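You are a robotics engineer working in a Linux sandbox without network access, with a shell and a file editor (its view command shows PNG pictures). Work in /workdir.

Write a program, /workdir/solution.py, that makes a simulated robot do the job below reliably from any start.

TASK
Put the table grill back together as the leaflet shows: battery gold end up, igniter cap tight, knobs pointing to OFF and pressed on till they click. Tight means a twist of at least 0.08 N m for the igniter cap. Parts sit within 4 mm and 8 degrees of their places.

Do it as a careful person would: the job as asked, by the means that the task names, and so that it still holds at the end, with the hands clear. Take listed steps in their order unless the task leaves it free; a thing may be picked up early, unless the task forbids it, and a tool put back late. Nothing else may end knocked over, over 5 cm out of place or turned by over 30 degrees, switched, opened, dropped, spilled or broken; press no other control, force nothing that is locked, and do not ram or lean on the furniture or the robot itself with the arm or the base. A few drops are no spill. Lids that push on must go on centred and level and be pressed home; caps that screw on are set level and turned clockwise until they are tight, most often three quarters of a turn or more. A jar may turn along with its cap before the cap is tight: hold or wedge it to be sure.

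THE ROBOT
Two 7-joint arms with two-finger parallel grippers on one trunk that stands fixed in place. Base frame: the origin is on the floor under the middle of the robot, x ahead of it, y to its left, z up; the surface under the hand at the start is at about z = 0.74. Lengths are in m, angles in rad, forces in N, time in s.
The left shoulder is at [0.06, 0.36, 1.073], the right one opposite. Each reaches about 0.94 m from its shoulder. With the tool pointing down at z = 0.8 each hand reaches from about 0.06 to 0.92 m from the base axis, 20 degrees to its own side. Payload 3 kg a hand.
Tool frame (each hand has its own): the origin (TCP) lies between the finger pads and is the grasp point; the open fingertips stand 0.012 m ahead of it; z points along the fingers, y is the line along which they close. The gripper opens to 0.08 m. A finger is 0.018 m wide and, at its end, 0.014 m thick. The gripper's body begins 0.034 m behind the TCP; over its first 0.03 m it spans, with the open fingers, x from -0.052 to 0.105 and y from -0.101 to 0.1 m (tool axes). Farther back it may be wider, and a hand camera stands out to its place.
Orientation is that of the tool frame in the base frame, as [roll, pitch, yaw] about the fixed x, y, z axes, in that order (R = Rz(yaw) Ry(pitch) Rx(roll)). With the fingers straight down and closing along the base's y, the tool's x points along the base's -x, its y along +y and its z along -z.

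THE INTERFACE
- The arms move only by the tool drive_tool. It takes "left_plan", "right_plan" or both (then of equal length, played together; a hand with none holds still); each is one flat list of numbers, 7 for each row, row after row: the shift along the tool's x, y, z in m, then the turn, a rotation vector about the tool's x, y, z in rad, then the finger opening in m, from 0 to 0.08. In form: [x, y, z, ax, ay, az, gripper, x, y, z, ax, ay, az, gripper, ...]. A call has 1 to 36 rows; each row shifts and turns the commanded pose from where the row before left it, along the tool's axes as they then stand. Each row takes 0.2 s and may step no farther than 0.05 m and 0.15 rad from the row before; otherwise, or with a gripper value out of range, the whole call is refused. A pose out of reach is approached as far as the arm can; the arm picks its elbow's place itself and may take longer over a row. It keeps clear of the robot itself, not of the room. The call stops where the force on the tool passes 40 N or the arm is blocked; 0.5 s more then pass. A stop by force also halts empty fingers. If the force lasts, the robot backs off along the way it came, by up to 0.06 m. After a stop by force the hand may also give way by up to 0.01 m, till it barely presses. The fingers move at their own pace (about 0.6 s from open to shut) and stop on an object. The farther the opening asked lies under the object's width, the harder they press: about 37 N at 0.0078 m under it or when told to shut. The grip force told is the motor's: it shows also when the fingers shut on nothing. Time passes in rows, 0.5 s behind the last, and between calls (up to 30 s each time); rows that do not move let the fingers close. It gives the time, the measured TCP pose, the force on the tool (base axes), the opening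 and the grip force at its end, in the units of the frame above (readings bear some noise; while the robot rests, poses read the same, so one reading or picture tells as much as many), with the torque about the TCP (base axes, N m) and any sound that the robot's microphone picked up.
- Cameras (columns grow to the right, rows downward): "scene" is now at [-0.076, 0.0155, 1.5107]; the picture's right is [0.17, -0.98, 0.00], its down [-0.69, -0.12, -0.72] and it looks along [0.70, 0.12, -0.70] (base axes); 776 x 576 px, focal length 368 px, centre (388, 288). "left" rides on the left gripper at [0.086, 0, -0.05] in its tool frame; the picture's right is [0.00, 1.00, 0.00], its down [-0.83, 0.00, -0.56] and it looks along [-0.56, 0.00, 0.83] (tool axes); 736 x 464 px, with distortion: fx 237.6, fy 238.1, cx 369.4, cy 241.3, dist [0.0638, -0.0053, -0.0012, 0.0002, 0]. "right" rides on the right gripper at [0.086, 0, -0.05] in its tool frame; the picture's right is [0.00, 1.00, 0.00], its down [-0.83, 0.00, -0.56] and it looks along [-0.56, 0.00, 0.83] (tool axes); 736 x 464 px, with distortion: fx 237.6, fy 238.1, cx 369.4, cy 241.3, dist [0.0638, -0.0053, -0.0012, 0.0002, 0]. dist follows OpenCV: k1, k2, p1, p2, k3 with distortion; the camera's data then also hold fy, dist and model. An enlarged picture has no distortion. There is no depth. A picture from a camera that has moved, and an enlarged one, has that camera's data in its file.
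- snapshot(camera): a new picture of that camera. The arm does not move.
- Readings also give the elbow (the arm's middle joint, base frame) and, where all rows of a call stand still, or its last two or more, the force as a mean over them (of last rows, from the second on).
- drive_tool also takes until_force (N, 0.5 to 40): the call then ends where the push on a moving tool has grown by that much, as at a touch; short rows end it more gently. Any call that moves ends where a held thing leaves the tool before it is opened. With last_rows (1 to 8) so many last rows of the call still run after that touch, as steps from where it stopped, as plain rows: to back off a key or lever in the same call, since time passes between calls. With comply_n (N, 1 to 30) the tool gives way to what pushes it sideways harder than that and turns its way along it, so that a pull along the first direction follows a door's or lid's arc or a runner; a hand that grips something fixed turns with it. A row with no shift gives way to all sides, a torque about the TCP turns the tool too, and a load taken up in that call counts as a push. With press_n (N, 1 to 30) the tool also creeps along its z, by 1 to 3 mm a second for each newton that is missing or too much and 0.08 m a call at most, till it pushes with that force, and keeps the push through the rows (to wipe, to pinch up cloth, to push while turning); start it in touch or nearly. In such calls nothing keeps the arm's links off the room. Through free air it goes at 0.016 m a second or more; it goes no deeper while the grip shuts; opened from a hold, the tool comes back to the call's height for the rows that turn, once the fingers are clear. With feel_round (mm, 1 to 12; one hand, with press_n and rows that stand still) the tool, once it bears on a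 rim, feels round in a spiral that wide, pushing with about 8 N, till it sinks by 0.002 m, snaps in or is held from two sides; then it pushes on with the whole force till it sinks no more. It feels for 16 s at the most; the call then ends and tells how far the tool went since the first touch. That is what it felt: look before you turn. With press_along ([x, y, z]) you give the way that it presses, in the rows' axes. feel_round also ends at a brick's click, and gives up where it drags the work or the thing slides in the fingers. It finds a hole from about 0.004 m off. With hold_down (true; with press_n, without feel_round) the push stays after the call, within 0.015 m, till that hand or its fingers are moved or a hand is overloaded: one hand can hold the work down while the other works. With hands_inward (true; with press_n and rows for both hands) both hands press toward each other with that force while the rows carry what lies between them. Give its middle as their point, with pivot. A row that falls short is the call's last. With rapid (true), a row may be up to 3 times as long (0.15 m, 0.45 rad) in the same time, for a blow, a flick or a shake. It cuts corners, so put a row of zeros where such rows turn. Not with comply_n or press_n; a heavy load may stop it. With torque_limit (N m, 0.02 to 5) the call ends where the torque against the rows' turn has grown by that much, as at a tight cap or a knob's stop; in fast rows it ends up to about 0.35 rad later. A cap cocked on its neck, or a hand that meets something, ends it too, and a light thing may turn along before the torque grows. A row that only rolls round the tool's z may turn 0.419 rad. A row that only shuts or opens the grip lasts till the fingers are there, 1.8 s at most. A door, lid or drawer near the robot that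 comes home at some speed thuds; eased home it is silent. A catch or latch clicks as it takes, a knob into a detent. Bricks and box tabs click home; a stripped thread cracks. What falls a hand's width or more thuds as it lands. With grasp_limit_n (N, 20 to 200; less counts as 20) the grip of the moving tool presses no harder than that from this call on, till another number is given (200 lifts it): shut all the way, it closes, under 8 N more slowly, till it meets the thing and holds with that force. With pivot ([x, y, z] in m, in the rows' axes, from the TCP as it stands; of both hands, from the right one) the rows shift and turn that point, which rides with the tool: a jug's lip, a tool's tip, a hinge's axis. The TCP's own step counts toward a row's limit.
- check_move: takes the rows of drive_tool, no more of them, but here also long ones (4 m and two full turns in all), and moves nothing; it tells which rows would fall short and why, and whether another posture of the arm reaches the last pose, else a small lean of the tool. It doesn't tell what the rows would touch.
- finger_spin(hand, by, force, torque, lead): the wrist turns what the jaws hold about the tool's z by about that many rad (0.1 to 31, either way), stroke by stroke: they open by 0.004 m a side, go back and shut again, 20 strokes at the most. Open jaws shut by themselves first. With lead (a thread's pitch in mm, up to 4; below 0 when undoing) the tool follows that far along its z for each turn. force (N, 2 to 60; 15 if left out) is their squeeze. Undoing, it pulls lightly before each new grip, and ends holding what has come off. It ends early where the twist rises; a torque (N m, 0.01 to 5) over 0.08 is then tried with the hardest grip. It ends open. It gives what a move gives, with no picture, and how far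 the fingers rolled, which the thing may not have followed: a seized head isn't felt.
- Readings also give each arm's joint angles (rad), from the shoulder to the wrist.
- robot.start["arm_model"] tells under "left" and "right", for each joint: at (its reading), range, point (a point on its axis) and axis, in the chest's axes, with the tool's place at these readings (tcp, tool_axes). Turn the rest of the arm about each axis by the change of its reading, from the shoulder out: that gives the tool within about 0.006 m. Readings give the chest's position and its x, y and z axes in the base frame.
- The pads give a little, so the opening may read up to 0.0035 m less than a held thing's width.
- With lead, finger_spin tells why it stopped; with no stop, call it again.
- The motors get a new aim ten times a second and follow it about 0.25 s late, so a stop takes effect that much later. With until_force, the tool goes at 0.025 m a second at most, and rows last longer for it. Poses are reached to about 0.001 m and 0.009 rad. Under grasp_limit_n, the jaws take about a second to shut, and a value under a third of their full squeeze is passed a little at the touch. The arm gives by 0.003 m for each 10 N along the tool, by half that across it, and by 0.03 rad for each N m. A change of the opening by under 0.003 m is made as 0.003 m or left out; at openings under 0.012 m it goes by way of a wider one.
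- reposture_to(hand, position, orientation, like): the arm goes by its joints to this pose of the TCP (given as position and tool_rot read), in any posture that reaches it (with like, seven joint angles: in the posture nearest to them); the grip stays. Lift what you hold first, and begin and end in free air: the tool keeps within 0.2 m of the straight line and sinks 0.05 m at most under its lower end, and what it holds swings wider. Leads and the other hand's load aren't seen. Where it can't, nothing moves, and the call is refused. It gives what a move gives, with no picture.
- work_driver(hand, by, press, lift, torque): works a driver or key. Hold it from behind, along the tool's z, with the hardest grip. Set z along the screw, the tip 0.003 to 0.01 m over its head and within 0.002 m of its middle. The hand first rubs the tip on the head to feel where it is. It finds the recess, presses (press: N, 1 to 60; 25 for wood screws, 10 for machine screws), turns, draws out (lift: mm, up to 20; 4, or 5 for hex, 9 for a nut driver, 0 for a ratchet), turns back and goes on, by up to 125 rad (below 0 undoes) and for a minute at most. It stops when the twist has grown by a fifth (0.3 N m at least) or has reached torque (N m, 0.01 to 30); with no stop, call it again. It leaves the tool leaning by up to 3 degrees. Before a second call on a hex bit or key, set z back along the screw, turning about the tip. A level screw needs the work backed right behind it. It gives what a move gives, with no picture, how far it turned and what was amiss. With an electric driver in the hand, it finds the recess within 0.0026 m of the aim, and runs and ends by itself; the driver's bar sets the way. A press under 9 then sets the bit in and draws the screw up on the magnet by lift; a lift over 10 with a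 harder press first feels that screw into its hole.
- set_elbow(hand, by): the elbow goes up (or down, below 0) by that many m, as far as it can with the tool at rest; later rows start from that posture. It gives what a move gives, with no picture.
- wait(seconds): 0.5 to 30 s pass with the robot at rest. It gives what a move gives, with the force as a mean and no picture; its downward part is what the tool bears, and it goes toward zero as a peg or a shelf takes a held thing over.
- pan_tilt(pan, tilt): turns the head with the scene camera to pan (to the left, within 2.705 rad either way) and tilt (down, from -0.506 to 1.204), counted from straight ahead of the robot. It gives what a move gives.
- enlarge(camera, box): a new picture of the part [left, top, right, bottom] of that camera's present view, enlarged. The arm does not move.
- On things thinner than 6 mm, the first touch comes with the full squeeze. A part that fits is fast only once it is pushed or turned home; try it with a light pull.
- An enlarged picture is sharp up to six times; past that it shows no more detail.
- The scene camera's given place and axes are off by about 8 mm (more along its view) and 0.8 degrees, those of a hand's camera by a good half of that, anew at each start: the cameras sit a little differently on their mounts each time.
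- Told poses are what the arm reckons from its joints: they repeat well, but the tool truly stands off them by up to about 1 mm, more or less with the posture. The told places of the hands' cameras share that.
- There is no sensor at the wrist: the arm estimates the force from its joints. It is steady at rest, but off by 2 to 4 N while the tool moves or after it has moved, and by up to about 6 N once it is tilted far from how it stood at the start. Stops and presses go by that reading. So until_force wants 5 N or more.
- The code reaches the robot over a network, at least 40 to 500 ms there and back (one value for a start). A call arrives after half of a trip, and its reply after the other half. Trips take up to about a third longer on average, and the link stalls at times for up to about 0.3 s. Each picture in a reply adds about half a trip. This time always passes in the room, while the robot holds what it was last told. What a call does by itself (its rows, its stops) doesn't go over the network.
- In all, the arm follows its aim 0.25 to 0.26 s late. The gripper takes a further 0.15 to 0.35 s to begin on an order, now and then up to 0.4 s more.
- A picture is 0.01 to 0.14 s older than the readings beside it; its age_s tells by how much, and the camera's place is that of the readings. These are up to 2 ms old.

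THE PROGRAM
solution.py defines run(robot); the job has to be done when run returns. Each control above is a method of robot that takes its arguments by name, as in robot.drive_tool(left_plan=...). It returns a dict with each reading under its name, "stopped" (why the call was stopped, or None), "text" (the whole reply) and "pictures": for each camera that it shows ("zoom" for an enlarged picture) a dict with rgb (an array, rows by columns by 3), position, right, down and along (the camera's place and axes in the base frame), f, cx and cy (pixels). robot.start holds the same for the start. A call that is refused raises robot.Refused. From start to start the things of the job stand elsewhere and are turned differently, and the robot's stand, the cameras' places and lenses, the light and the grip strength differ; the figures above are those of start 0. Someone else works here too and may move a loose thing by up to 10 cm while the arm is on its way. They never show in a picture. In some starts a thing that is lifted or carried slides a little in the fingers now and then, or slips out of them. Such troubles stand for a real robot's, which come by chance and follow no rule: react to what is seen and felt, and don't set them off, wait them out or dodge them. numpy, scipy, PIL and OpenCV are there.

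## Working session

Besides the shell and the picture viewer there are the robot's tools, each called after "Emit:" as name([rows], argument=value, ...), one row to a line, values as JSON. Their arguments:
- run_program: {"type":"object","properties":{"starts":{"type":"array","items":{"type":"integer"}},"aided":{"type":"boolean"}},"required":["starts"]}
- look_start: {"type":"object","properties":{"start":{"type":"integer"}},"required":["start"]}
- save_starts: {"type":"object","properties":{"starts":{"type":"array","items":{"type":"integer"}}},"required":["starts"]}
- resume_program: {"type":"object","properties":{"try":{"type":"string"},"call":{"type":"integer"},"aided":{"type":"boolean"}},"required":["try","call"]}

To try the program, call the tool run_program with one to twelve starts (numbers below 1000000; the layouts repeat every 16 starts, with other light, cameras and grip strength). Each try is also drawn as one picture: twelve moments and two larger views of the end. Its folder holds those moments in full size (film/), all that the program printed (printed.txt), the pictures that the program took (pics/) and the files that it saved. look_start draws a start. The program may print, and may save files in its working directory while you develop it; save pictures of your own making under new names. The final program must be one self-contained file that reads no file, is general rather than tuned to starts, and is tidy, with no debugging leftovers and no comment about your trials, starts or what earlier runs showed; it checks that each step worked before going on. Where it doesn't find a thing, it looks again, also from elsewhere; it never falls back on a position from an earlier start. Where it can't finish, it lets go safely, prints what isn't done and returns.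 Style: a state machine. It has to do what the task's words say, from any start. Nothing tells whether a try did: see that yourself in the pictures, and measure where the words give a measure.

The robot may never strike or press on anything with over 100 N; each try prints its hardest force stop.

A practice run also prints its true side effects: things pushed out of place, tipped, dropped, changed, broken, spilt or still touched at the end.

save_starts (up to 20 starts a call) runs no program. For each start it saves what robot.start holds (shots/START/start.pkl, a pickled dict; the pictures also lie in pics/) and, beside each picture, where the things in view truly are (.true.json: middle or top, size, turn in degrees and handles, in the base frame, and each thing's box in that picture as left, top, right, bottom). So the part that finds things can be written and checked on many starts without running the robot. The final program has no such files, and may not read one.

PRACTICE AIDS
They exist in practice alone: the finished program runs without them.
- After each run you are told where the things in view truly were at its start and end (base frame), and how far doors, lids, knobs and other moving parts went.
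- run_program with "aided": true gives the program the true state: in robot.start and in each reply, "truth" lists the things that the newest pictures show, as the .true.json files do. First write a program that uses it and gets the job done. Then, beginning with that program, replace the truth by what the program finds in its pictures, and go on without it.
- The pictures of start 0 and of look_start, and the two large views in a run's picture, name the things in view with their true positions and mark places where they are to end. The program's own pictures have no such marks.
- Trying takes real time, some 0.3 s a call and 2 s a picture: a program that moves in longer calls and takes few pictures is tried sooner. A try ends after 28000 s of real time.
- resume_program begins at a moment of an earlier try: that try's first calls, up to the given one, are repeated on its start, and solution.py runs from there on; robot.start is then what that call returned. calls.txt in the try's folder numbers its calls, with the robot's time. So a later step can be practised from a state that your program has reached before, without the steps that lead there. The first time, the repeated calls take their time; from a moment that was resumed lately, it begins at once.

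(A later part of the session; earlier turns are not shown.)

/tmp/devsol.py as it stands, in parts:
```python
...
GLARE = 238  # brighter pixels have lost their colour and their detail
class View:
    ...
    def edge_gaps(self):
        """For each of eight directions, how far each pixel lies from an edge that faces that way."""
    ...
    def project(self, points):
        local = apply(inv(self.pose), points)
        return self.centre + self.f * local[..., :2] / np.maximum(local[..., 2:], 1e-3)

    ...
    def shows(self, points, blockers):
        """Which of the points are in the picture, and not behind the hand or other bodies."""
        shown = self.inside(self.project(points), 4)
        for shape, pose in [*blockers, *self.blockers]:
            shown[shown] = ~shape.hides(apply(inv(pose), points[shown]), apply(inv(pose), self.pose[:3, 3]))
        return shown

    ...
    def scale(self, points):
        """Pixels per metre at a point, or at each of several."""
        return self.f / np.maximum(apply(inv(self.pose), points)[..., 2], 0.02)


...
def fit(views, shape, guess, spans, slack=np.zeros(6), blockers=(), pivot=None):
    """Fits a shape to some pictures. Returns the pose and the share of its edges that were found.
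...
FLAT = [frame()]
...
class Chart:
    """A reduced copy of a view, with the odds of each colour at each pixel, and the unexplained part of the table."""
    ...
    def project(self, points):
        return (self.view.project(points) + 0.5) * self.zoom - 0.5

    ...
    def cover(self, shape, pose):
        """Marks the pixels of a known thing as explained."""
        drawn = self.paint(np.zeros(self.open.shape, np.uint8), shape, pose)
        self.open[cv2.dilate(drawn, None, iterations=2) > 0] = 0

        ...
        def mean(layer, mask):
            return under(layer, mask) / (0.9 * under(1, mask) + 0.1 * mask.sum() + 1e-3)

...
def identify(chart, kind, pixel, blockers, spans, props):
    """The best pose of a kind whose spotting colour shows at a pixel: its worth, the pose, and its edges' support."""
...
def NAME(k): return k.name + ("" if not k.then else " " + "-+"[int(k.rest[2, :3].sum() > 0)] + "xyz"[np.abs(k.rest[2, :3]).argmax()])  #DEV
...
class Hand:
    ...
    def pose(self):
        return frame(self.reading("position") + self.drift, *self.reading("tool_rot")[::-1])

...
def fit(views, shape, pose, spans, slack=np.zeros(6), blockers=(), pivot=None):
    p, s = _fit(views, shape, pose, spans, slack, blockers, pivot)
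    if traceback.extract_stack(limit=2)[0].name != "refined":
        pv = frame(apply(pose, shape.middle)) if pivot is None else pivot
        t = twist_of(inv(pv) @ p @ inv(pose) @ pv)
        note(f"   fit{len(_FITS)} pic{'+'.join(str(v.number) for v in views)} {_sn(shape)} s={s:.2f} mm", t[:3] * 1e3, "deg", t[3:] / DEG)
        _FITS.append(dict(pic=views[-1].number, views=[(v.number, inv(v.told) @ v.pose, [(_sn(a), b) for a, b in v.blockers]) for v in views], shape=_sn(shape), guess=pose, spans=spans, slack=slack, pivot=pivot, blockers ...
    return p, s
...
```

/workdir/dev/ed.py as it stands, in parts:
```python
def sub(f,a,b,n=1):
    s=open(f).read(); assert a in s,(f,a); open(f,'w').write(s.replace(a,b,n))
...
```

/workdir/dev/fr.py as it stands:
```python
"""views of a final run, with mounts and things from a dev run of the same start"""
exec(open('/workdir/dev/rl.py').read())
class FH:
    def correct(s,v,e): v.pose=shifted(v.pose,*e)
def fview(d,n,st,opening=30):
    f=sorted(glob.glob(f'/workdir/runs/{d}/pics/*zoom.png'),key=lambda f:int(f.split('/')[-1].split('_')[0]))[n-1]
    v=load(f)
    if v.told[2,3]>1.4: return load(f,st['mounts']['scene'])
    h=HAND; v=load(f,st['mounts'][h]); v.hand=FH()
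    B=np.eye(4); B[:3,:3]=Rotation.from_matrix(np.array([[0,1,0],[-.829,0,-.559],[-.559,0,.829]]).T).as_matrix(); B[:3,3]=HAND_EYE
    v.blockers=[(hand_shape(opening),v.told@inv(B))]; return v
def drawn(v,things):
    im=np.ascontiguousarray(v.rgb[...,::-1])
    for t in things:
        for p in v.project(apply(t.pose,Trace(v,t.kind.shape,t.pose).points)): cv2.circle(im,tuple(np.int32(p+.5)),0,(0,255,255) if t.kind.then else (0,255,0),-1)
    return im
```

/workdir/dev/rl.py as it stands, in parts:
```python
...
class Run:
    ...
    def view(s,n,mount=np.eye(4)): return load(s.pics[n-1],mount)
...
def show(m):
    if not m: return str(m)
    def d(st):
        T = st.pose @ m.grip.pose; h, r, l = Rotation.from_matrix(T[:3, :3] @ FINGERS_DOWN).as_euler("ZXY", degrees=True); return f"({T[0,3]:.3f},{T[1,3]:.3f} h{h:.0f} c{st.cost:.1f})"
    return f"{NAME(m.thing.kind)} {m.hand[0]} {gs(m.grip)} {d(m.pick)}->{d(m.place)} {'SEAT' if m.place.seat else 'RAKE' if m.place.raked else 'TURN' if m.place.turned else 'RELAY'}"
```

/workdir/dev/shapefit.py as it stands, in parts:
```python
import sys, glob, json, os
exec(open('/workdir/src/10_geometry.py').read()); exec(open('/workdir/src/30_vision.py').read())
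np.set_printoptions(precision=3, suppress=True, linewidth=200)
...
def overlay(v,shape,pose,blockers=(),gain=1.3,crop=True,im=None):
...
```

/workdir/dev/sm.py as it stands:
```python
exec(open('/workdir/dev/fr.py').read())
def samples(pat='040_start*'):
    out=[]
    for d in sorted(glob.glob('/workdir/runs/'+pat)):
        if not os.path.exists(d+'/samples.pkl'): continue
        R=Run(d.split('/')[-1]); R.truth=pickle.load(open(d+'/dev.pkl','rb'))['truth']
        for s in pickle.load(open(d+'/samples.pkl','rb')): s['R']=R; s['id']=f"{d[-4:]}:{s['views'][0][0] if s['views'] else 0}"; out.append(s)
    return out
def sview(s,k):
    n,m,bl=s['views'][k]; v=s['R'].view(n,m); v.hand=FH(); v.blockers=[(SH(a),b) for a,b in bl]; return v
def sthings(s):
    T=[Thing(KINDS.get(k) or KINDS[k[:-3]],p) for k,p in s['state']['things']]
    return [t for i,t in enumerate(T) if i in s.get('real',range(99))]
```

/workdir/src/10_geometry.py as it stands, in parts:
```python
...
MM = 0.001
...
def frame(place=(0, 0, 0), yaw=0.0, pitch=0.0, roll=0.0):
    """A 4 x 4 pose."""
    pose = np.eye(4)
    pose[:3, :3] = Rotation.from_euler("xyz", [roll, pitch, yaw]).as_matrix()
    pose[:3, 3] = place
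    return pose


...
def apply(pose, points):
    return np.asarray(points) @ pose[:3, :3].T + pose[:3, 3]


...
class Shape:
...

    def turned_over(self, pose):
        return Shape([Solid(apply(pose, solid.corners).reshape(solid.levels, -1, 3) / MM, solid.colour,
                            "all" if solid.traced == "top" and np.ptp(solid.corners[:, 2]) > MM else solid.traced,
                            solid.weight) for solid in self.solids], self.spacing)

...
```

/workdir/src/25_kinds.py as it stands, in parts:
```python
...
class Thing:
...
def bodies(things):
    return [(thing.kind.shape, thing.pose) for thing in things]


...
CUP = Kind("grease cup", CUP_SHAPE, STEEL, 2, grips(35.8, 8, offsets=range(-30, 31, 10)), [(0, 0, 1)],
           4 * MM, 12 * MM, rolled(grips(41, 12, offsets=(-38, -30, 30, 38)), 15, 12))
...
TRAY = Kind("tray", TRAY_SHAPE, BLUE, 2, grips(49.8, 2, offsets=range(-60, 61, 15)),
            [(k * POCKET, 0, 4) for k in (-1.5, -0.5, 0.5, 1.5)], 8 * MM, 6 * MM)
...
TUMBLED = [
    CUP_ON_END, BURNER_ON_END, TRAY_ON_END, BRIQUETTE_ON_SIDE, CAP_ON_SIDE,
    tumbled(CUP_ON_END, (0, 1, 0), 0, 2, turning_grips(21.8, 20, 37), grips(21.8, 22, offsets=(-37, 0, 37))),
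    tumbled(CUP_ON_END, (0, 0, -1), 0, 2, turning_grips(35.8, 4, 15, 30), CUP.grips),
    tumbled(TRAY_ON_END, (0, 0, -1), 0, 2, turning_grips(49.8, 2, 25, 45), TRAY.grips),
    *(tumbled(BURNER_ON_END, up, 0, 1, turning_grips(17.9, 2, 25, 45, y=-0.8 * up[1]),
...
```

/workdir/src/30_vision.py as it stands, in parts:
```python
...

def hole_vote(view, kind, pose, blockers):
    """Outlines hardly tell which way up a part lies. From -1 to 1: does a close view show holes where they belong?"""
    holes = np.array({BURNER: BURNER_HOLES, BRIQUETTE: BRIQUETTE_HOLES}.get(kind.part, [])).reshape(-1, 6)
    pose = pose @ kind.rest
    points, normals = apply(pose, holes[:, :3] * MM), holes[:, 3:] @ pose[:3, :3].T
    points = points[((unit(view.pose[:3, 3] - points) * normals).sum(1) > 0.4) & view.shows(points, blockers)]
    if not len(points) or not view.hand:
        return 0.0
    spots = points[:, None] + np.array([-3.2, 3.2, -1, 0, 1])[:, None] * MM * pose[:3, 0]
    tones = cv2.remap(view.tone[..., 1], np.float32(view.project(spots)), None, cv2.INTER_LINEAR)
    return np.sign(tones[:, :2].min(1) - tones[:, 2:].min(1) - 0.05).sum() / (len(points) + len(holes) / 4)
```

View /workdir/pics/t.png

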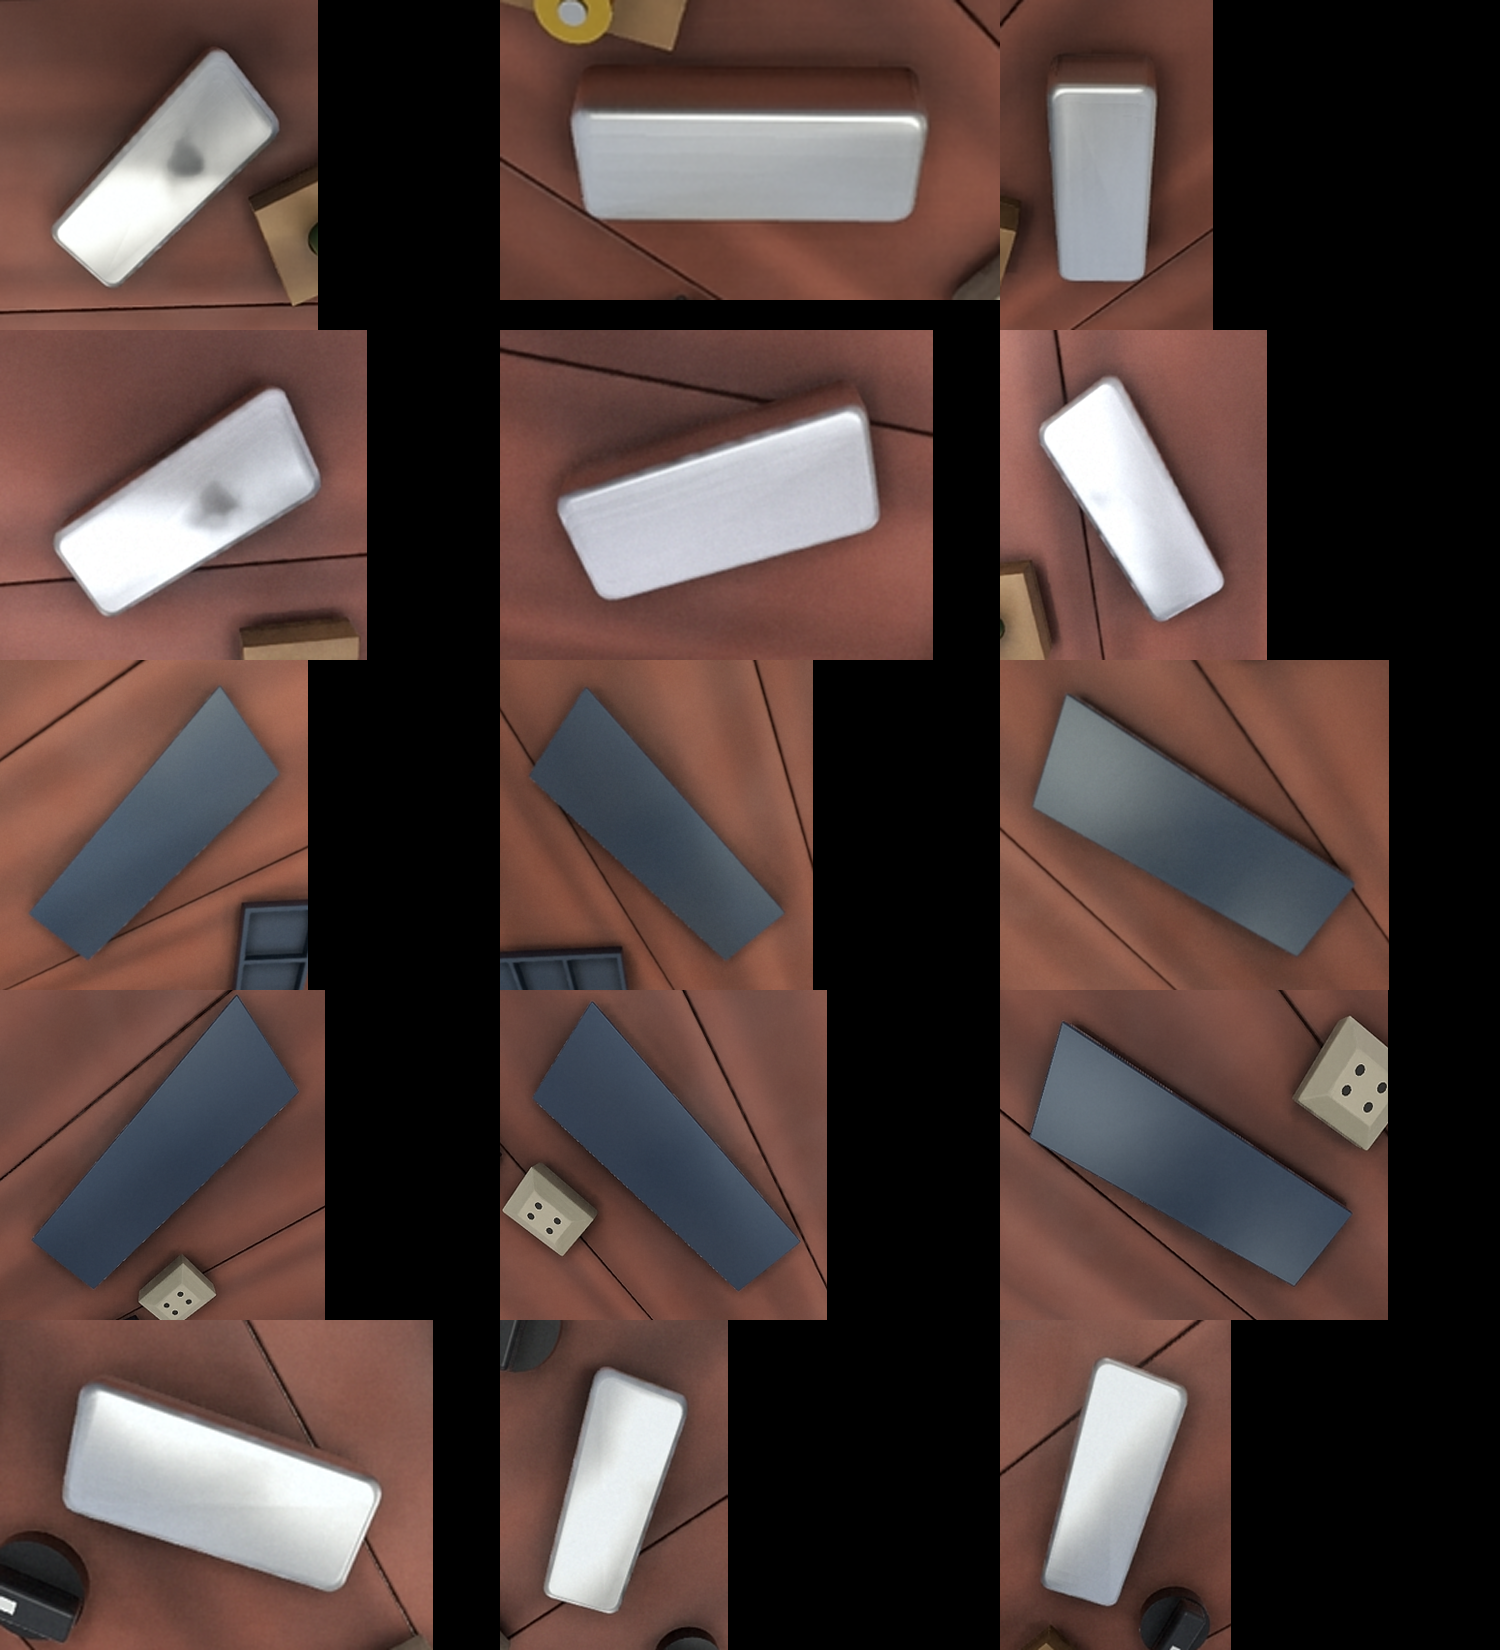

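```bash
cd /workdir; cat > dev/t_up.py <<'E'
exec(open('/workdir/dev/sm.py').read())
import sys
def row(tag,v,outline,things,part,pose,shape):
    ch=Chart(v,outline); known=[t for t in things if np.linalg.norm((t.pose-pose)[:2,3])>0.03]
    for a,b in bodies(known)+v.blockers: ch.cover(a,b)
    px=tuple(np.int32(ch.project(apply(pose,shape.middle+[0,0,0.3*shape.high[2]]))))
    out=[]
    for k in [part]+[k for k in TUMBLED if k.part is part]:
        w,p,s=identify(ch,k,px,bodies(known),(0.008,0.008,0.002),FLAT); out.append(f"{NAME(k)[-2:]}:{w:.2f}/{s:.2f}")
    print(tag,' '.join(out),flush=True)
S=samples()
if sys.argv[1]=='0':
  for s in S:
    if s['label'].startswith('in '): continue
    for k in range(len(s['views'])): row(s['id']+' '+s['label'],sview(s,k),s['state']['outline'],sthings(s),KINDS[s['label']].part,s['pose'],KINDS[s['label']].shape)
else:
  for R in {s['R'].name:s['R'] for s in S}.values():
    for name in ('grease cup','tray'):
      n=0
      for i,f in enumerate(R.fits):
        if f['shape']==name and f['support']>.6 and f['pose'][2,3]<.745 and f['views'][0][2] and f['spans'][0] in (0.016,0.009):
            v=R.view(*f['views'][0][:2]); v.blockers=[(SH(a),b) for a,b in f['views'][0][2]]; v.hand=FH()
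            T=[Thing(KINDS[a],b) for a,b in f['blockers'] if a in KINDS]
            row(f"{R.name[-4:]}:{f['pic']} UP {name}",v,R.states[0]['outline'],T,KINDS[name],f['pose'],KINDS[name].shape); n+=1
            if n==2: break
E
(python3 dev/t_up.py 0 > /tmp/a0 2>&1 &  python3 dev/t_up.py 1 > /tmp/a1 2>&1; wait); cat /tmp/a0; sort -k3,3 /tmp/a1
```

```text
5060:27 grease cup +y up:1.01/0.59 +x:0.93/0.55 +y:1.25/0.67 -z:0.88/0.49
5060:27 grease cup +y up:0.90/0.43 +x:0.99/0.60 +y:1.36/0.78 -z:1.06/0.63
5060:27 grease cup +y up:0.99/0.56 +x:0.77/0.39 +y:1.28/0.71 -z:0.90/0.48
5061:23 grease cup +y up:0.79/0.47 +x:0.00/0.00 +y:1.08/0.72 -z:0.88/0.53
5061:23 grease cup +y up:1.00/0.52 +x:0.56/0.30 +y:1.42/0.93 -z:0.95/0.49
5061:23 grease cup +y up:0.97/0.72 +x:0.44/0.26 +y:1.11/0.85 -z:0.92/0.67
5062:27 grease cup +y up:0.84/0.54 +x:0.00/0.00 +y:1.09/0.75 -z:0.88/0.59
5062:27 grease cup +y up:1.13/0.69 +x:0.63/0.34 +y:1.42/0.91 -z:1.03/0.60
5062:27 grease cup +y up:0.84/0.56 +x:0.65/0.40 +y:0.90/0.64 -z:0.92/0.63
5063:23 grease cup +y up:0.74/0.34 +x:0.98/0.58 +y:1.42/0.83 -z:0.92/0.51
5063:23 grease cup +y up:0.81/0.41 +x:0.83/0.50 +y:1.17/0.63 -z:0.93/0.53
5063:23 grease cup +y up:0.88/0.44 +x:0.82/0.43 +y:1.47/0.85 -z:1.11/0.64
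5064:23 grease cup -z up:1.15/0.54 +x:1.22/0.77 +y:1.06/0.61 -z:1.33/0.76
5064:23 grease cup -z up:1.23/0.75 +x:0.55/0.35 +y:1.01/0.56 -z:1.43/0.95
5064:23 grease cup -z up:1.16/0.59 +x:0.91/0.47 +y:1.02/0.60 -z:1.47/0.89
5065:24 grease cup -z up:1.11/0.53 +x:0.95/0.48 +y:0.95/0.50 -z:1.26/0.68
5065:24 grease cup -z up:1.16/0.62 +x:0.58/0.27 +y:0.85/0.52 -z:1.14/0.59
5065:24 grease cup -z up:1.37/0.75 +x:1.14/0.61 +y:1.13/0.69 -z:1.32/0.69
5066:24 grease cup +y up:0.80/0.39 +x:0.98/0.59 +y:1.48/0.88 -z:0.97/0.53
5066:24 grease cup +y up:0.89/0.46 +x:0.73/0.38 +y:1.17/0.62 -z:0.90/0.45
5066:24 grease cup +y up:0.87/0.41 +x:0.95/0.62 +y:1.39/0.76 -z:1.13/0.63
5067:26 grease cup +y up:0.83/0.45 +x:0.85/0.53 +y:1.53/0.95 -z:0.89/0.47
5067:26 grease cup +y up:0.76/0.37 +x:1.00/0.58 +y:1.48/0.85 -z:0.91/0.49
5067:26 grease cup +y up:1.01/0.58 +x:0.74/0.38 +y:1.40/0.77 -z:1.04/0.56
5067:61 tray -z ay:1.06/0.42 +x:1.02/0.69 -z:1.63/0.99
5067:61 tray -z ay:1.06/0.41 +x:1.18/0.60 -z:1.62/0.98
5067:61 tray -z ay:0.90/0.42 +x:0.83/0.42 -z:1.42/0.94
5068:23 grease cup +y up:0.85/0.47 +x:0.96/0.60 +y:1.53/0.89 -z:0.99/0.56
5068:23 grease cup +y up:0.80/0.48 +x:0.51/0.34 +y:1.37/0.94 -z:0.93/0.62
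5068:23 grease cup +y up:0.75/0.32 +x:0.92/0.54 +y:1.36/0.72 -z:0.93/0.49
5068:81 tray -z ay:1.07/0.42 +x:1.19/0.82 -z:1.65/1.00
5068:81 tray -z ay:1.06/0.40 +x:1.15/0.66 -z:1.63/0.97
5068:81 tray -z ay:0.85/0.38 +x:0.81/0.48 -z:1.32/0.85
5069:24 grease cup -z up:1.12/0.51 +x:1.10/0.66 +y:1.00/0.59 -z:1.35/0.73
5069:24 grease cup -z up:1.29/0.65 +x:1.34/0.85 +y:1.13/0.67 -z:1.51/0.86
5069:24 grease cup -z up:1.20/0.55 +x:1.35/0.82 +y:1.02/0.55 -z:1.31/0.65
5070:27 grease cup +y up:0.97/0.55 +x:0.99/0.57 +y:1.42/0.77 -z:0.96/0.50
5070:27 grease cup +y up:0.85/0.57 +x:0.00/0.00 +y:1.00/0.66 -z:0.98/0.70
5070:27 grease cup +y up:0.93/0.51 +x:1.01/0.60 +y:1.50/0.97 -z:1.01/0.60
5060:44 UP grease cup up:1.41/0.91 +x:0.57/0.33 +y:0.95/0.60 -z:1.36/0.89
5061:58 UP grease cup up:1.41/0.89 +x:0.60/0.39 +y:0.85/0.49 -z:1.48/0.96
5062:61 UP grease cup up:1.50/0.95 +x:0.71/0.45 +y:0.83/0.46 -z:1.46/0.92
5063:39 UP grease cup up:1.58/0.98 +x:1.24/0.78 +y:1.09/0.70 -z:1.51/0.95
5063:49 UP grease cup up:1.53/0.99 +x:0.70/0.42 +y:0.94/0.60 -z:1.36/0.86
5064:39 UP grease cup up:1.50/0.95 +x:0.56/0.26 +y:0.86/0.50 -z:1.48/0.93
5064:50 UP grease cup up:1.17/0.71 +x:0.54/0.42 +y:0.92/0.57 -z:1.21/0.76
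5065:41 UP grease cup up:1.60/0.98 +x:0.96/0.60 +y:0.95/0.57 -z:1.49/0.87
5066:47 UP grease cup up:1.45/0.88 +x:0.94/0.60 +y:0.89/0.61 -z:1.47/0.89
5066:50 UP grease cup up:1.46/0.90 +x:0.77/0.39 +y:0.90/0.56 -z:1.49/0.92
5067:42 UP grease cup up:1.43/0.92 +x:0.62/0.39 +y:0.64/0.34 -z:1.41/0.90
5068:48 UP grease cup up:1.46/0.91 +x:0.58/0.35 +y:0.88/0.51 -z:1.46/0.91
5068:52 UP grease cup up:1.32/0.80 +x:0.65/0.33 +y:0.97/0.67 -z:1.30/0.78
5069:44 UP grease cup up:1.61/1.00 +x:0.98/0.56 +y:1.01/0.73 -z:1.57/0.96
5069:47 UP grease cup up:1.51/0.95 +x:0.72/0.41 +y:0.78/0.42 -z:1.55/1.00
5070:44 UP grease cup up:1.48/0.95 +x:0.61/0.37 +y:0.83/0.45 -z:1.43/0.90
5071:39 UP grease cup up:1.17/0.69 +x:0.66/0.41 +y:0.83/0.54 -z:1.38/0.89
5071:73 UP grease cup up:1.46/0.95 +x:0.71/0.52 +y:0.83/0.56 -z:1.39/0.88
5060:48 UP tray ay:1.40/0.83 +x:0.00/0.00 -z:1.31/0.74
5060:52 UP tray ay:1.33/0.79 +x:0.00/0.00 -z:1.35/0.81
5061:55 UP tray ay:0.00/0.00 +x:0.00/0.00 -z:0.00/0.00
5061:66 UP tray ay:1.49/0.88 +x:0.00/0.00 -z:1.34/0.73
5062:65 UP tray ay:1.43/0.83 +x:0.00/0.00 -z:1.20/0.59
5062:70 UP tray ay:1.22/0.74 +x:0.00/0.00 -z:1.19/0.76
5063:36 UP tray ay:0.85/0.52 +x:0.00/0.00 -z:0.92/0.58
5063:53 UP tray ay:1.49/0.85 +x:0.00/0.00 -z:1.60/0.97
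5064:20 UP tray ay:0.00/0.00 +x:0.00/0.00 -z:0.00/0.00
5064:20 UP tray ay:0.00/0.00 +x:0.00/0.00 -z:0.00/0.00
5065:45 UP tray ay:1.46/0.88 +x:0.00/0.00 -z:1.23/0.65
5065:49 UP tray ay:1.42/0.85 +x:0.00/0.00 -z:1.57/1.00
5066:38 UP tray ay:1.54/0.92 +x:0.00/0.00 -z:1.46/0.84
5066:38 UP tray ay:1.64/0.99 +x:0.69/0.43 -z:1.64/1.00
5067:39 UP tray ay:0.00/0.00 +x:0.00/0.00 -z:0.00/0.00
5067:55 UP tray ay:1.64/1.00 +x:0.00/0.00 -z:1.64/1.00
5068:67 UP tray ay:1.40/0.82 +x:0.00/0.00 -z:1.31/0.73
5068:91 UP tray ay:1.57/0.94 +x:0.00/0.00 -z:1.51/0.88
5069:62 UP tray ay:1.48/0.87 +x:0.00/0.00 -z:1.31/0.70
5069:62 UP tray ay:1.61/0.95 +x:0.00/0.00 -z:1.53/0.91
5070:52 UP tray ay:1.40/0.81 +x:0.00/0.00 -z:1.48/0.90
5070:58 UP tray ay:1.56/0.93 +x:0.00/0.00 -z:1.54/0.91
5071:67 UP tray ay:0.00/0.00 +x:0.00/0.00 -z:0.00/0.00
5071:70 UP tray ay:0.00/0.00 +x:0.00/0.00 -z:0.00/0.00
```

```bash
cd /workdir; cat > dev/t_bare.py <<'E'
exec(open('/workdir/dev/sm.py').read())
def bare(v,shape,pose):
    half=shape.high[:2]-4*MM; g=np.mgrid[-half[0]:half[0]:MM/2,-half[1]:half[1]:MM/2,shape.high[2]:1].reshape(3,-1).T
    p=apply(pose,g); p=p[v.shows(p,[])]; u,w=np.int32(v.project(p)+.5).T
    t=v.tone[...,1]; gm=np.hypot(cv2.Sobel(t,-1,1,0),cv2.Sobel(t,-1,0,1))/8*v.scale(pose[:3,3])*MM
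    return f"{(v.edge_gaps[:,w,u].min(0)<MM*v.scale(p)).mean():.2f} g90={np.percentile(gm[w,u],90):.3f} n={len(p)/len(g):.1f}" if len(p) else '-'
S=samples(); ims=[]
for s in S:
    if not s['label'].endswith('-z'): continue
    sh=KINDS[s['label']].shape
    print(s['id'],s['label'],[bare(v,sh,fit([v],sh,s['pose'],[.004,.004,0,0,0,.03])[0]) for v in [sview(s,k) for k in range(3)]])
import glob
Rs=list({s['R'].name:s['R'] for s in S}.values())
for d in sorted(glob.glob('runs/02[5-9]*/dev.pkl'))[:30]:
    try: Rs.append(Run(d.split('/')[1]))
    except Exception: pass
for name in ('grease cup','tray'):
  out=[]
  for R in Rs:
      n=0
      for i,f in enumerate(R.fits):
        if f['shape']==name and f['support']>.6 and f['pose'][2,3]<.745 and f.get('views') and f['views'][0][2] and f['spans'][0] in (0.016,0.009,0.008) and len(R.pics)>=f['pic']:
            v=R.view(*f['views'][0][:2]); v.blockers=[(SH(a),b) for a,b in f['views'][0][2]]
            out.append(bare(v,KINDS[name].shape,f['pose'])); n+=1
            if name=='grease cup' and len(ims)<12: ims.append(overlay(v,KINDS[name].shape,f['pose']@frame([0,0,0]),crop=True,im=None))
            if n==2: break
  print(name,sorted(out))
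E
python3 dev/t_bare.py
```

```text
5064:23 grease cup -z ['0.11 g90=0.054 n=1.0', '0.03 g90=0.015 n=1.0', '0.00 g90=0.009 n=1.0']
5065:24 grease cup -z ['0.11 g90=0.043 n=1.0', '0.00 g90=0.012 n=1.0', '0.03 g90=0.022 n=1.0']
5067:61 tray -z ['0.00 g90=0.012 n=1.0', '0.00 g90=0.014 n=1.0', '0.00 g90=0.013 n=1.0']
5068:81 tray -z ['0.00 g90=0.011 n=1.0', '0.00 g90=0.012 n=1.0', '0.00 g90=0.012 n=1.0']
5069:24 grease cup -z ['0.03 g90=0.020 n=1.0', '0.00 g90=0.020 n=1.0', '0.02 g90=0.021 n=1.0']
grease cup ['0.05 g90=0.024 n=1.0', '0.07 g90=0.028 n=1.0', '0.23 g90=0.127 n=1.0', '0.25 g90=0.154 n=1.0', '0.25 g90=0.202 n=1.0', '0.25 g90=0.203 n=1.0', '0.28 g90=0.179 n=1.0', '0.29 g90=0.094 n=1.0', '0.30 g90=0.107 n=1.0', '0.30 g90=0.129 n=1.0', '0.31 g90=0.108 n=1.0', '0.31 g90=0.227 n=1.0', '0.32 g90=0.134 n=1.0', '0.33 g90=0.137 n=1.0', '0.33 g90=0.141 n=1.0', '0.34 g90=0.196 n=1.0', '0.35 g90=0.128 n=1.0', '0.35 g90=0.154 n=1.0', '0.35 g90=0.156 n=1.0', '0.36 g90=0.085 n=1.0', '0.36 g90=0.114 n=1.0', '0.36 g90=0.119 n=1.0', '0.36 g90=0.152 n=1.0', '0.36 g90=0.165 n=1.0', '0.36 g90=0.167 n=1.0', '0.37 g90=0.105 n=1.0', '0.37 g90=0.111 n=1.0', '0.38 g90=0.113 n=1.0', '0.38 g90=0.134 n=1.0', '0.39 g90=0.128 n=1.0', '0.39 g90=0.129 n=1.0', '0.39 g90=0.168 n=1.0', '0.40 g90=0.136 n=1.0', '0.40 g90=0.140 n=1.0', '0.40 g90=0.149 n=1.0', '0.40 g90=0.157 n=1.0', '0.40 g90=0.190 n=1.0', '0.41 g90=0.109 n=1.0', '0.41 g90=0.119 n=1.0', '0.41 g90=0.125 n=1.0', '0.41 g90=0.149 n=1.0', '0.41 g90=0.170 n=1.0', '0.41 g90=0.170 n=1.0', '0.42 g90=0.110 n=1.0', '0.42 g90=0.112 n=1.0', '0.42 g90=0.134 n=1.0', '0.42 g90=0.148 n=1.0', '0.42 g90=0.228 n=1.0', '0.43 g90=0.080 n=1.0', '0.44 g90=0.116 n=1.0', '0.44 g90=0.120 n=1.0', '0.44 g90=0.138 n=1.0', '0.44 g90=0.141 n=1.0', '0.45 g90=0.104 n=1.0',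 '0.45 g90=0.116 n=1.0', '0.45 g90=0.171 n=1.0', '0.46 g90=0.092 n=1.0', '0.47 g90=0.096 n=1.0', '0.47 g90=0.106 n=1.0', '0.47 g90=0.129 n=1.0', '0.47 g90=0.139 n=1.0', '0.47 g90=0.163 n=1.0', '0.48 g90=0.105 n=1.0', '0.48 g90=0.157 n=1.0', '0.48 g90=0.217 n=1.0', '0.52 g90=0.133 n=1.0', '0.56 g90=0.084 n=0.9', '0.56 g90=0.127 n=1.0', '0.59 g90=0.177 n=1.0']
tray ['-', '0.01 g90=0.002 n=1.0', '0.01 g90=0.003 n=1.0', '0.03 g90=0.090 n=1.0', '0.06 g90=0.049 n=1.0', '0.08 g90=0.130 n=1.0', '0.16 g90=0.200 n=1.0', '0.18 g90=0.091 n=1.0', '0.21 g90=0.264 n=1.0', '0.28 g90=0.097 n=1.0', '0.36 g90=0.196 n=1.0', '0.36 g90=0.303 n=1.0', '0.36 g90=0.319 n=1.0', '0.40 g90=0.205 n=0.6', '0.40 g90=0.207 n=1.0', '0.41 g90=0.163 n=1.0', '0.41 g90=0.214 n=1.0', '0.43 g90=0.242 n=0.7', '0.45 g90=0.233 n=0.6', '0.45 g90=0.246 n=0.8', '0.45 g90=0.389 n=1.0', '0.46 g90=0.189 n=1.0', '0.46 g90=0.212 n=1.0', '0.46 g90=0.224 n=0.6', '0.46 g90=0.231 n=1.0', '0.46 g90=0.249 n=1.0', '0.46 g90=0.275 n=1.0', '0.47 g90=0.246 n=1.0', '0.47 g90=0.263 n=1.0', '0.47 g90=0.321 n=1.0', '0.47 g90=0.323 n=1.0', '0.48 g90=0.218 n=1.0', '0.48 g90=0.236 n=1.0', '0.48 g90=0.268 n=1.0', '0.48 g90=0.290 n=0.8', '0.48 g90=0.310 n=0.9', '0.49 g90=0.248 n=1.0', '0.49 g90=0.251 n=1.0', '0.50 g90=0.201 n=0.5', '0.50 g90=0.252 n=1.0', '0.50 g90=0.264 n=1.0', '0.50 g90=0.273 n=1.0', '0.50 g90=0.279 n=0.7', '0.51 g90=0.220 n=1.0', '0.51 g90=0.259 n=1.0', '0.51 g90=0.268 n=0.8', '0.51 g90=0.278 n=0.9', '0.51 g90=0.279 n=0.6', '0.51 g90=0.300 n=0.6', '0.52 g90=0.206 n=0.7', '0.52 g90=0.273 n=1.0', '0.53 g90=0.235 n=1.0', '0.53 g90=0.237 n=0.9', '0.53 g90=0.256 n=1.0', '0.53 g90=0.310 n=1.0', '0.54 g90=0.222 n=0.3', '0.54 g90=0.235 n=1.0', '0.54 g90=0.252 n=0.7', '0.54 g90=0.278 n=0.6', '0.54 g90=0.282 n=0.8', '0.56 g90=0.219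 n=1.0', '0.56 g90=0.230 n=1.0', '0.56 g90=0.266 n=1.0', '0.57 g90=0.274 n=1.0', '0.58 g90=0.223 n=1.0', '0.58 g90=0.226 n=1.0', '0.58 g90=0.271 n=0.7', '0.59 g90=0.246 n=1.0', '0.59 g90=0.320 n=1.0', '0.60 g90=0.228 n=1.0', '0.60 g90=0.242 n=1.0', '0.60 g90=0.330 n=1.0', '0.61 g90=0.225 n=1.0', '0.61 g90=0.267 n=1.0', '0.62 g90=0.300 n=0.9', '0.64 g90=0.284 n=0.9', '0.65 g90=0.263 n=1.0', '0.65 g90=0.292 n=1.0', '0.65 g90=0.310 n=1.0', '0.67 g90=0.199 n=1.0', '0.71 g90=0.244 n=1.0', '0.79 g90=0.293 n=1.0']
```

```bash
cd /workdir; cat dev/ed.py; python3 - <<'E'
exec(open('dev/ed.py').read())
sub('30_vision','''def hole_vote(view, kind, pose, blockers):
    """Outlines hardly tell which way up a part lies. From -1 to 1: does a close view show holes where they belong?"""
''','''def blank_vote(view, shape, pose, blockers):
    """From -1 to 1: is the top of a shape free of edges?"""
    x, y, z = shape.high - [4 * MM, 4 * MM, 0]
    points = apply(pose, np.mgrid[-x:x:MM, -y:y:MM, z:1].reshape(3, -1).T)
    u, v = np.int32(view.project(points[view.shows(points, blockers)])).T
    votes = np.where(view.edge_gaps[:, v, u].min(0) > MM * view.scale(pose[:3, 3]), 1, -8)
    return max(votes[view.rgb[v, u, 1] < GLARE].sum() / len(points) - 0.4, -1)


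def hole_vote(view, kind, pose, blockers):
    """Outlines hardly tell which way up a part lies. From -1 to 1: does a close view show holes where they belong?"""
    if kind.part in (CUP, TRAY) and kind.rest[2, 2] < -0.5:
        return blank_vote(view, kind.shape, pose, blockers)
''')
sub('10_geometry','''    def turned_over(self, pose):
''','''    def turned_over(self, pose):
        """The same thing lying another way up, where more than the tops of its solids may show."""
''')
E
(python3 dev/t_up.py 0 > /tmp/a0 2>&1 &  python3 dev/t_up.py 1 > /tmp/a1 2>&1; wait); grep -e "-z [ua]" /tmp/a0; sort -k3,3 /tmp/a1 | grep -v ay:0.00 | awk '{print $(NF>6?NF-3:NF-2), $NF}' | tr '\n' '|'
python3 - <<'E'
exec(open('/workdir/dev/sm.py').read())
S=[s for s in samples() if s['label'].startswith('in ')]
ims=[]
for s in S:
    im=cv2.resize(np.ascontiguousarray(sview(s,0).rgb[...,::-1]),(480,302),interpolation=cv2.INTER_AREA); cv2.putText(im,s['id']+s['label'][2:],(5,18),0,.6,(0,255,0),2); ims.append(im)
print(len(ims),sview(s,0).size)
ims+= [ims[0]*0]*(-len(ims)%4)
cv2.imwrite('pics/t.png',np.vstack([np.hstack(ims[i:i+4]) for i in range(0,16,4)]))
cv2.imwrite('pics/t2.png',np.vstack([np.hstack(ims[i:i+4]) for i in range(16,len(ims),4)]))
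E
```

```text
def sub(f,a,b,n=1):
    s=open(f).read(); assert a in s,(f,a); open(f,'w').write(s.replace(a,b,n))
def cut(f,a,b,new):
    """replace from the start of a up to (not including) b"""
    s=open(f).read(); i=s.index(a); j=s.index(b,i+1) if b else len(s); open(f,'w').write(s[:i]+new+s[j:])
5064:23 grease cup -z up:1.15/0.54 +x:1.22/0.77 +y:1.06/0.61 -z:1.33/0.76
5064:23 grease cup -z up:1.23/0.75 +x:0.55/0.35 +y:1.01/0.56 -z:1.43/0.95
5064:23 grease cup -z up:1.16/0.59 +x:0.91/0.47 +y:1.02/0.60 -z:1.47/0.89
5065:24 grease cup -z up:1.11/0.53 +x:0.95/0.48 +y:0.95/0.50 -z:1.26/0.68
5065:24 grease cup -z up:1.16/0.62 +x:0.58/0.27 +y:0.85/0.52 -z:1.14/0.59
5065:24 grease cup -z up:1.37/0.75 +x:1.14/0.61 +y:1.13/0.69 -z:1.32/0.69
5067:61 tray -z ay:1.06/0.42 +x:1.02/0.69 -z:1.63/0.99
5067:61 tray -z ay:1.06/0.41 +x:1.18/0.60 -z:1.62/0.98
5067:61 tray -z ay:0.90/0.42 +x:0.83/0.42 -z:1.42/0.94
5068:81 tray -z ay:1.07/0.42 +x:1.19/0.82 -z:1.65/1.00
5068:81 tray -z ay:1.06/0.40 +x:1.15/0.66 -z:1.63/0.97
5068:81 tray -z ay:0.85/0.38 +x:0.81/0.48 -z:1.32/0.85
5069:24 grease cup -z up:1.12/0.51 +x:1.10/0.66 +y:1.00/0.59 -z:1.35/0.73
5069:24 grease cup -z up:1.29/0.65 +x:1.34/0.85 +y:1.13/0.67 -z:1.51/0.86
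5069:24 grease cup -z up:1.20/0.55 +x:1.35/0.82 +y:1.02/0.55 -z:1.31/0.65
up:1.41/0.91 -z:1.36/0.89|up:1.41/0.89 -z:1.48/0.96|up:1.50/0.95 -z:1.46/0.92|up:1.58/0.98 -z:1.51/0.95|up:1.53/0.99 -z:1.36/0.86|up:1.50/0.95 -z:1.48/0.93|up:1.17/0.71 -z:1.21/0.76|up:1.60/0.98 -z:1.49/0.87|up:1.45/0.88 -z:1.47/0.89|up:1.46/0.90 -z:1.49/0.92|up:1.43/0.92 -z:1.41/0.90|up:1.46/0.91 -z:1.46/0.91|up:1.32/0.80 -z:1.30/0.78|up:1.61/1.00 -z:1.57/0.96|up:1.51/0.95 -z:1.55/1.00|up:1.48/0.95 -z:1.43/0.90|up:1.17/0.69 -z:1.38/0.89|up:1.46/0.95 -z:1.39/0.88|ay:1.40/0.83 -z:1.31/0.74|ay:1.33/0.79 -z:1.35/0.81|ay:1.49/0.88 -z:1.34/0.73|ay:1.43/0.83 -z:1.20/0.59|ay:1.22/0.74 -z:1.19/0.76|ay:0.85/0.52 -z:0.92/0.58|ay:1.49/0.85 -z:1.60/0.97|ay:1.46/0.88 -z:1.23/0.65|ay:1.42/0.85 -z:1.57/1.00|ay:1.54/0.92 -z:1.46/0.84|ay:1.64/0.99 -z:1.64/1.00|ay:1.64/1.00 -z:1.64/1.00|ay:1.40/0.82 -z:1.31/0.73|ay:1.57/0.94 -z:1.51/0.88|ay:1.48/0.87 -z:1.31/0.70|ay:1.61/0.95 -z:1.53/0.91|ay:1.40/0.81 -z:1.48/0.90|ay:1.56/0.93 -z:1.54/0.91|33 [736 461]Traceback (most recent call last):
  File "<stdin>", line 2, in <module>
  File "<string>", line 2, in sub
FileNotFoundError: [Errno 2] No such file or directory: '30_vision'
```

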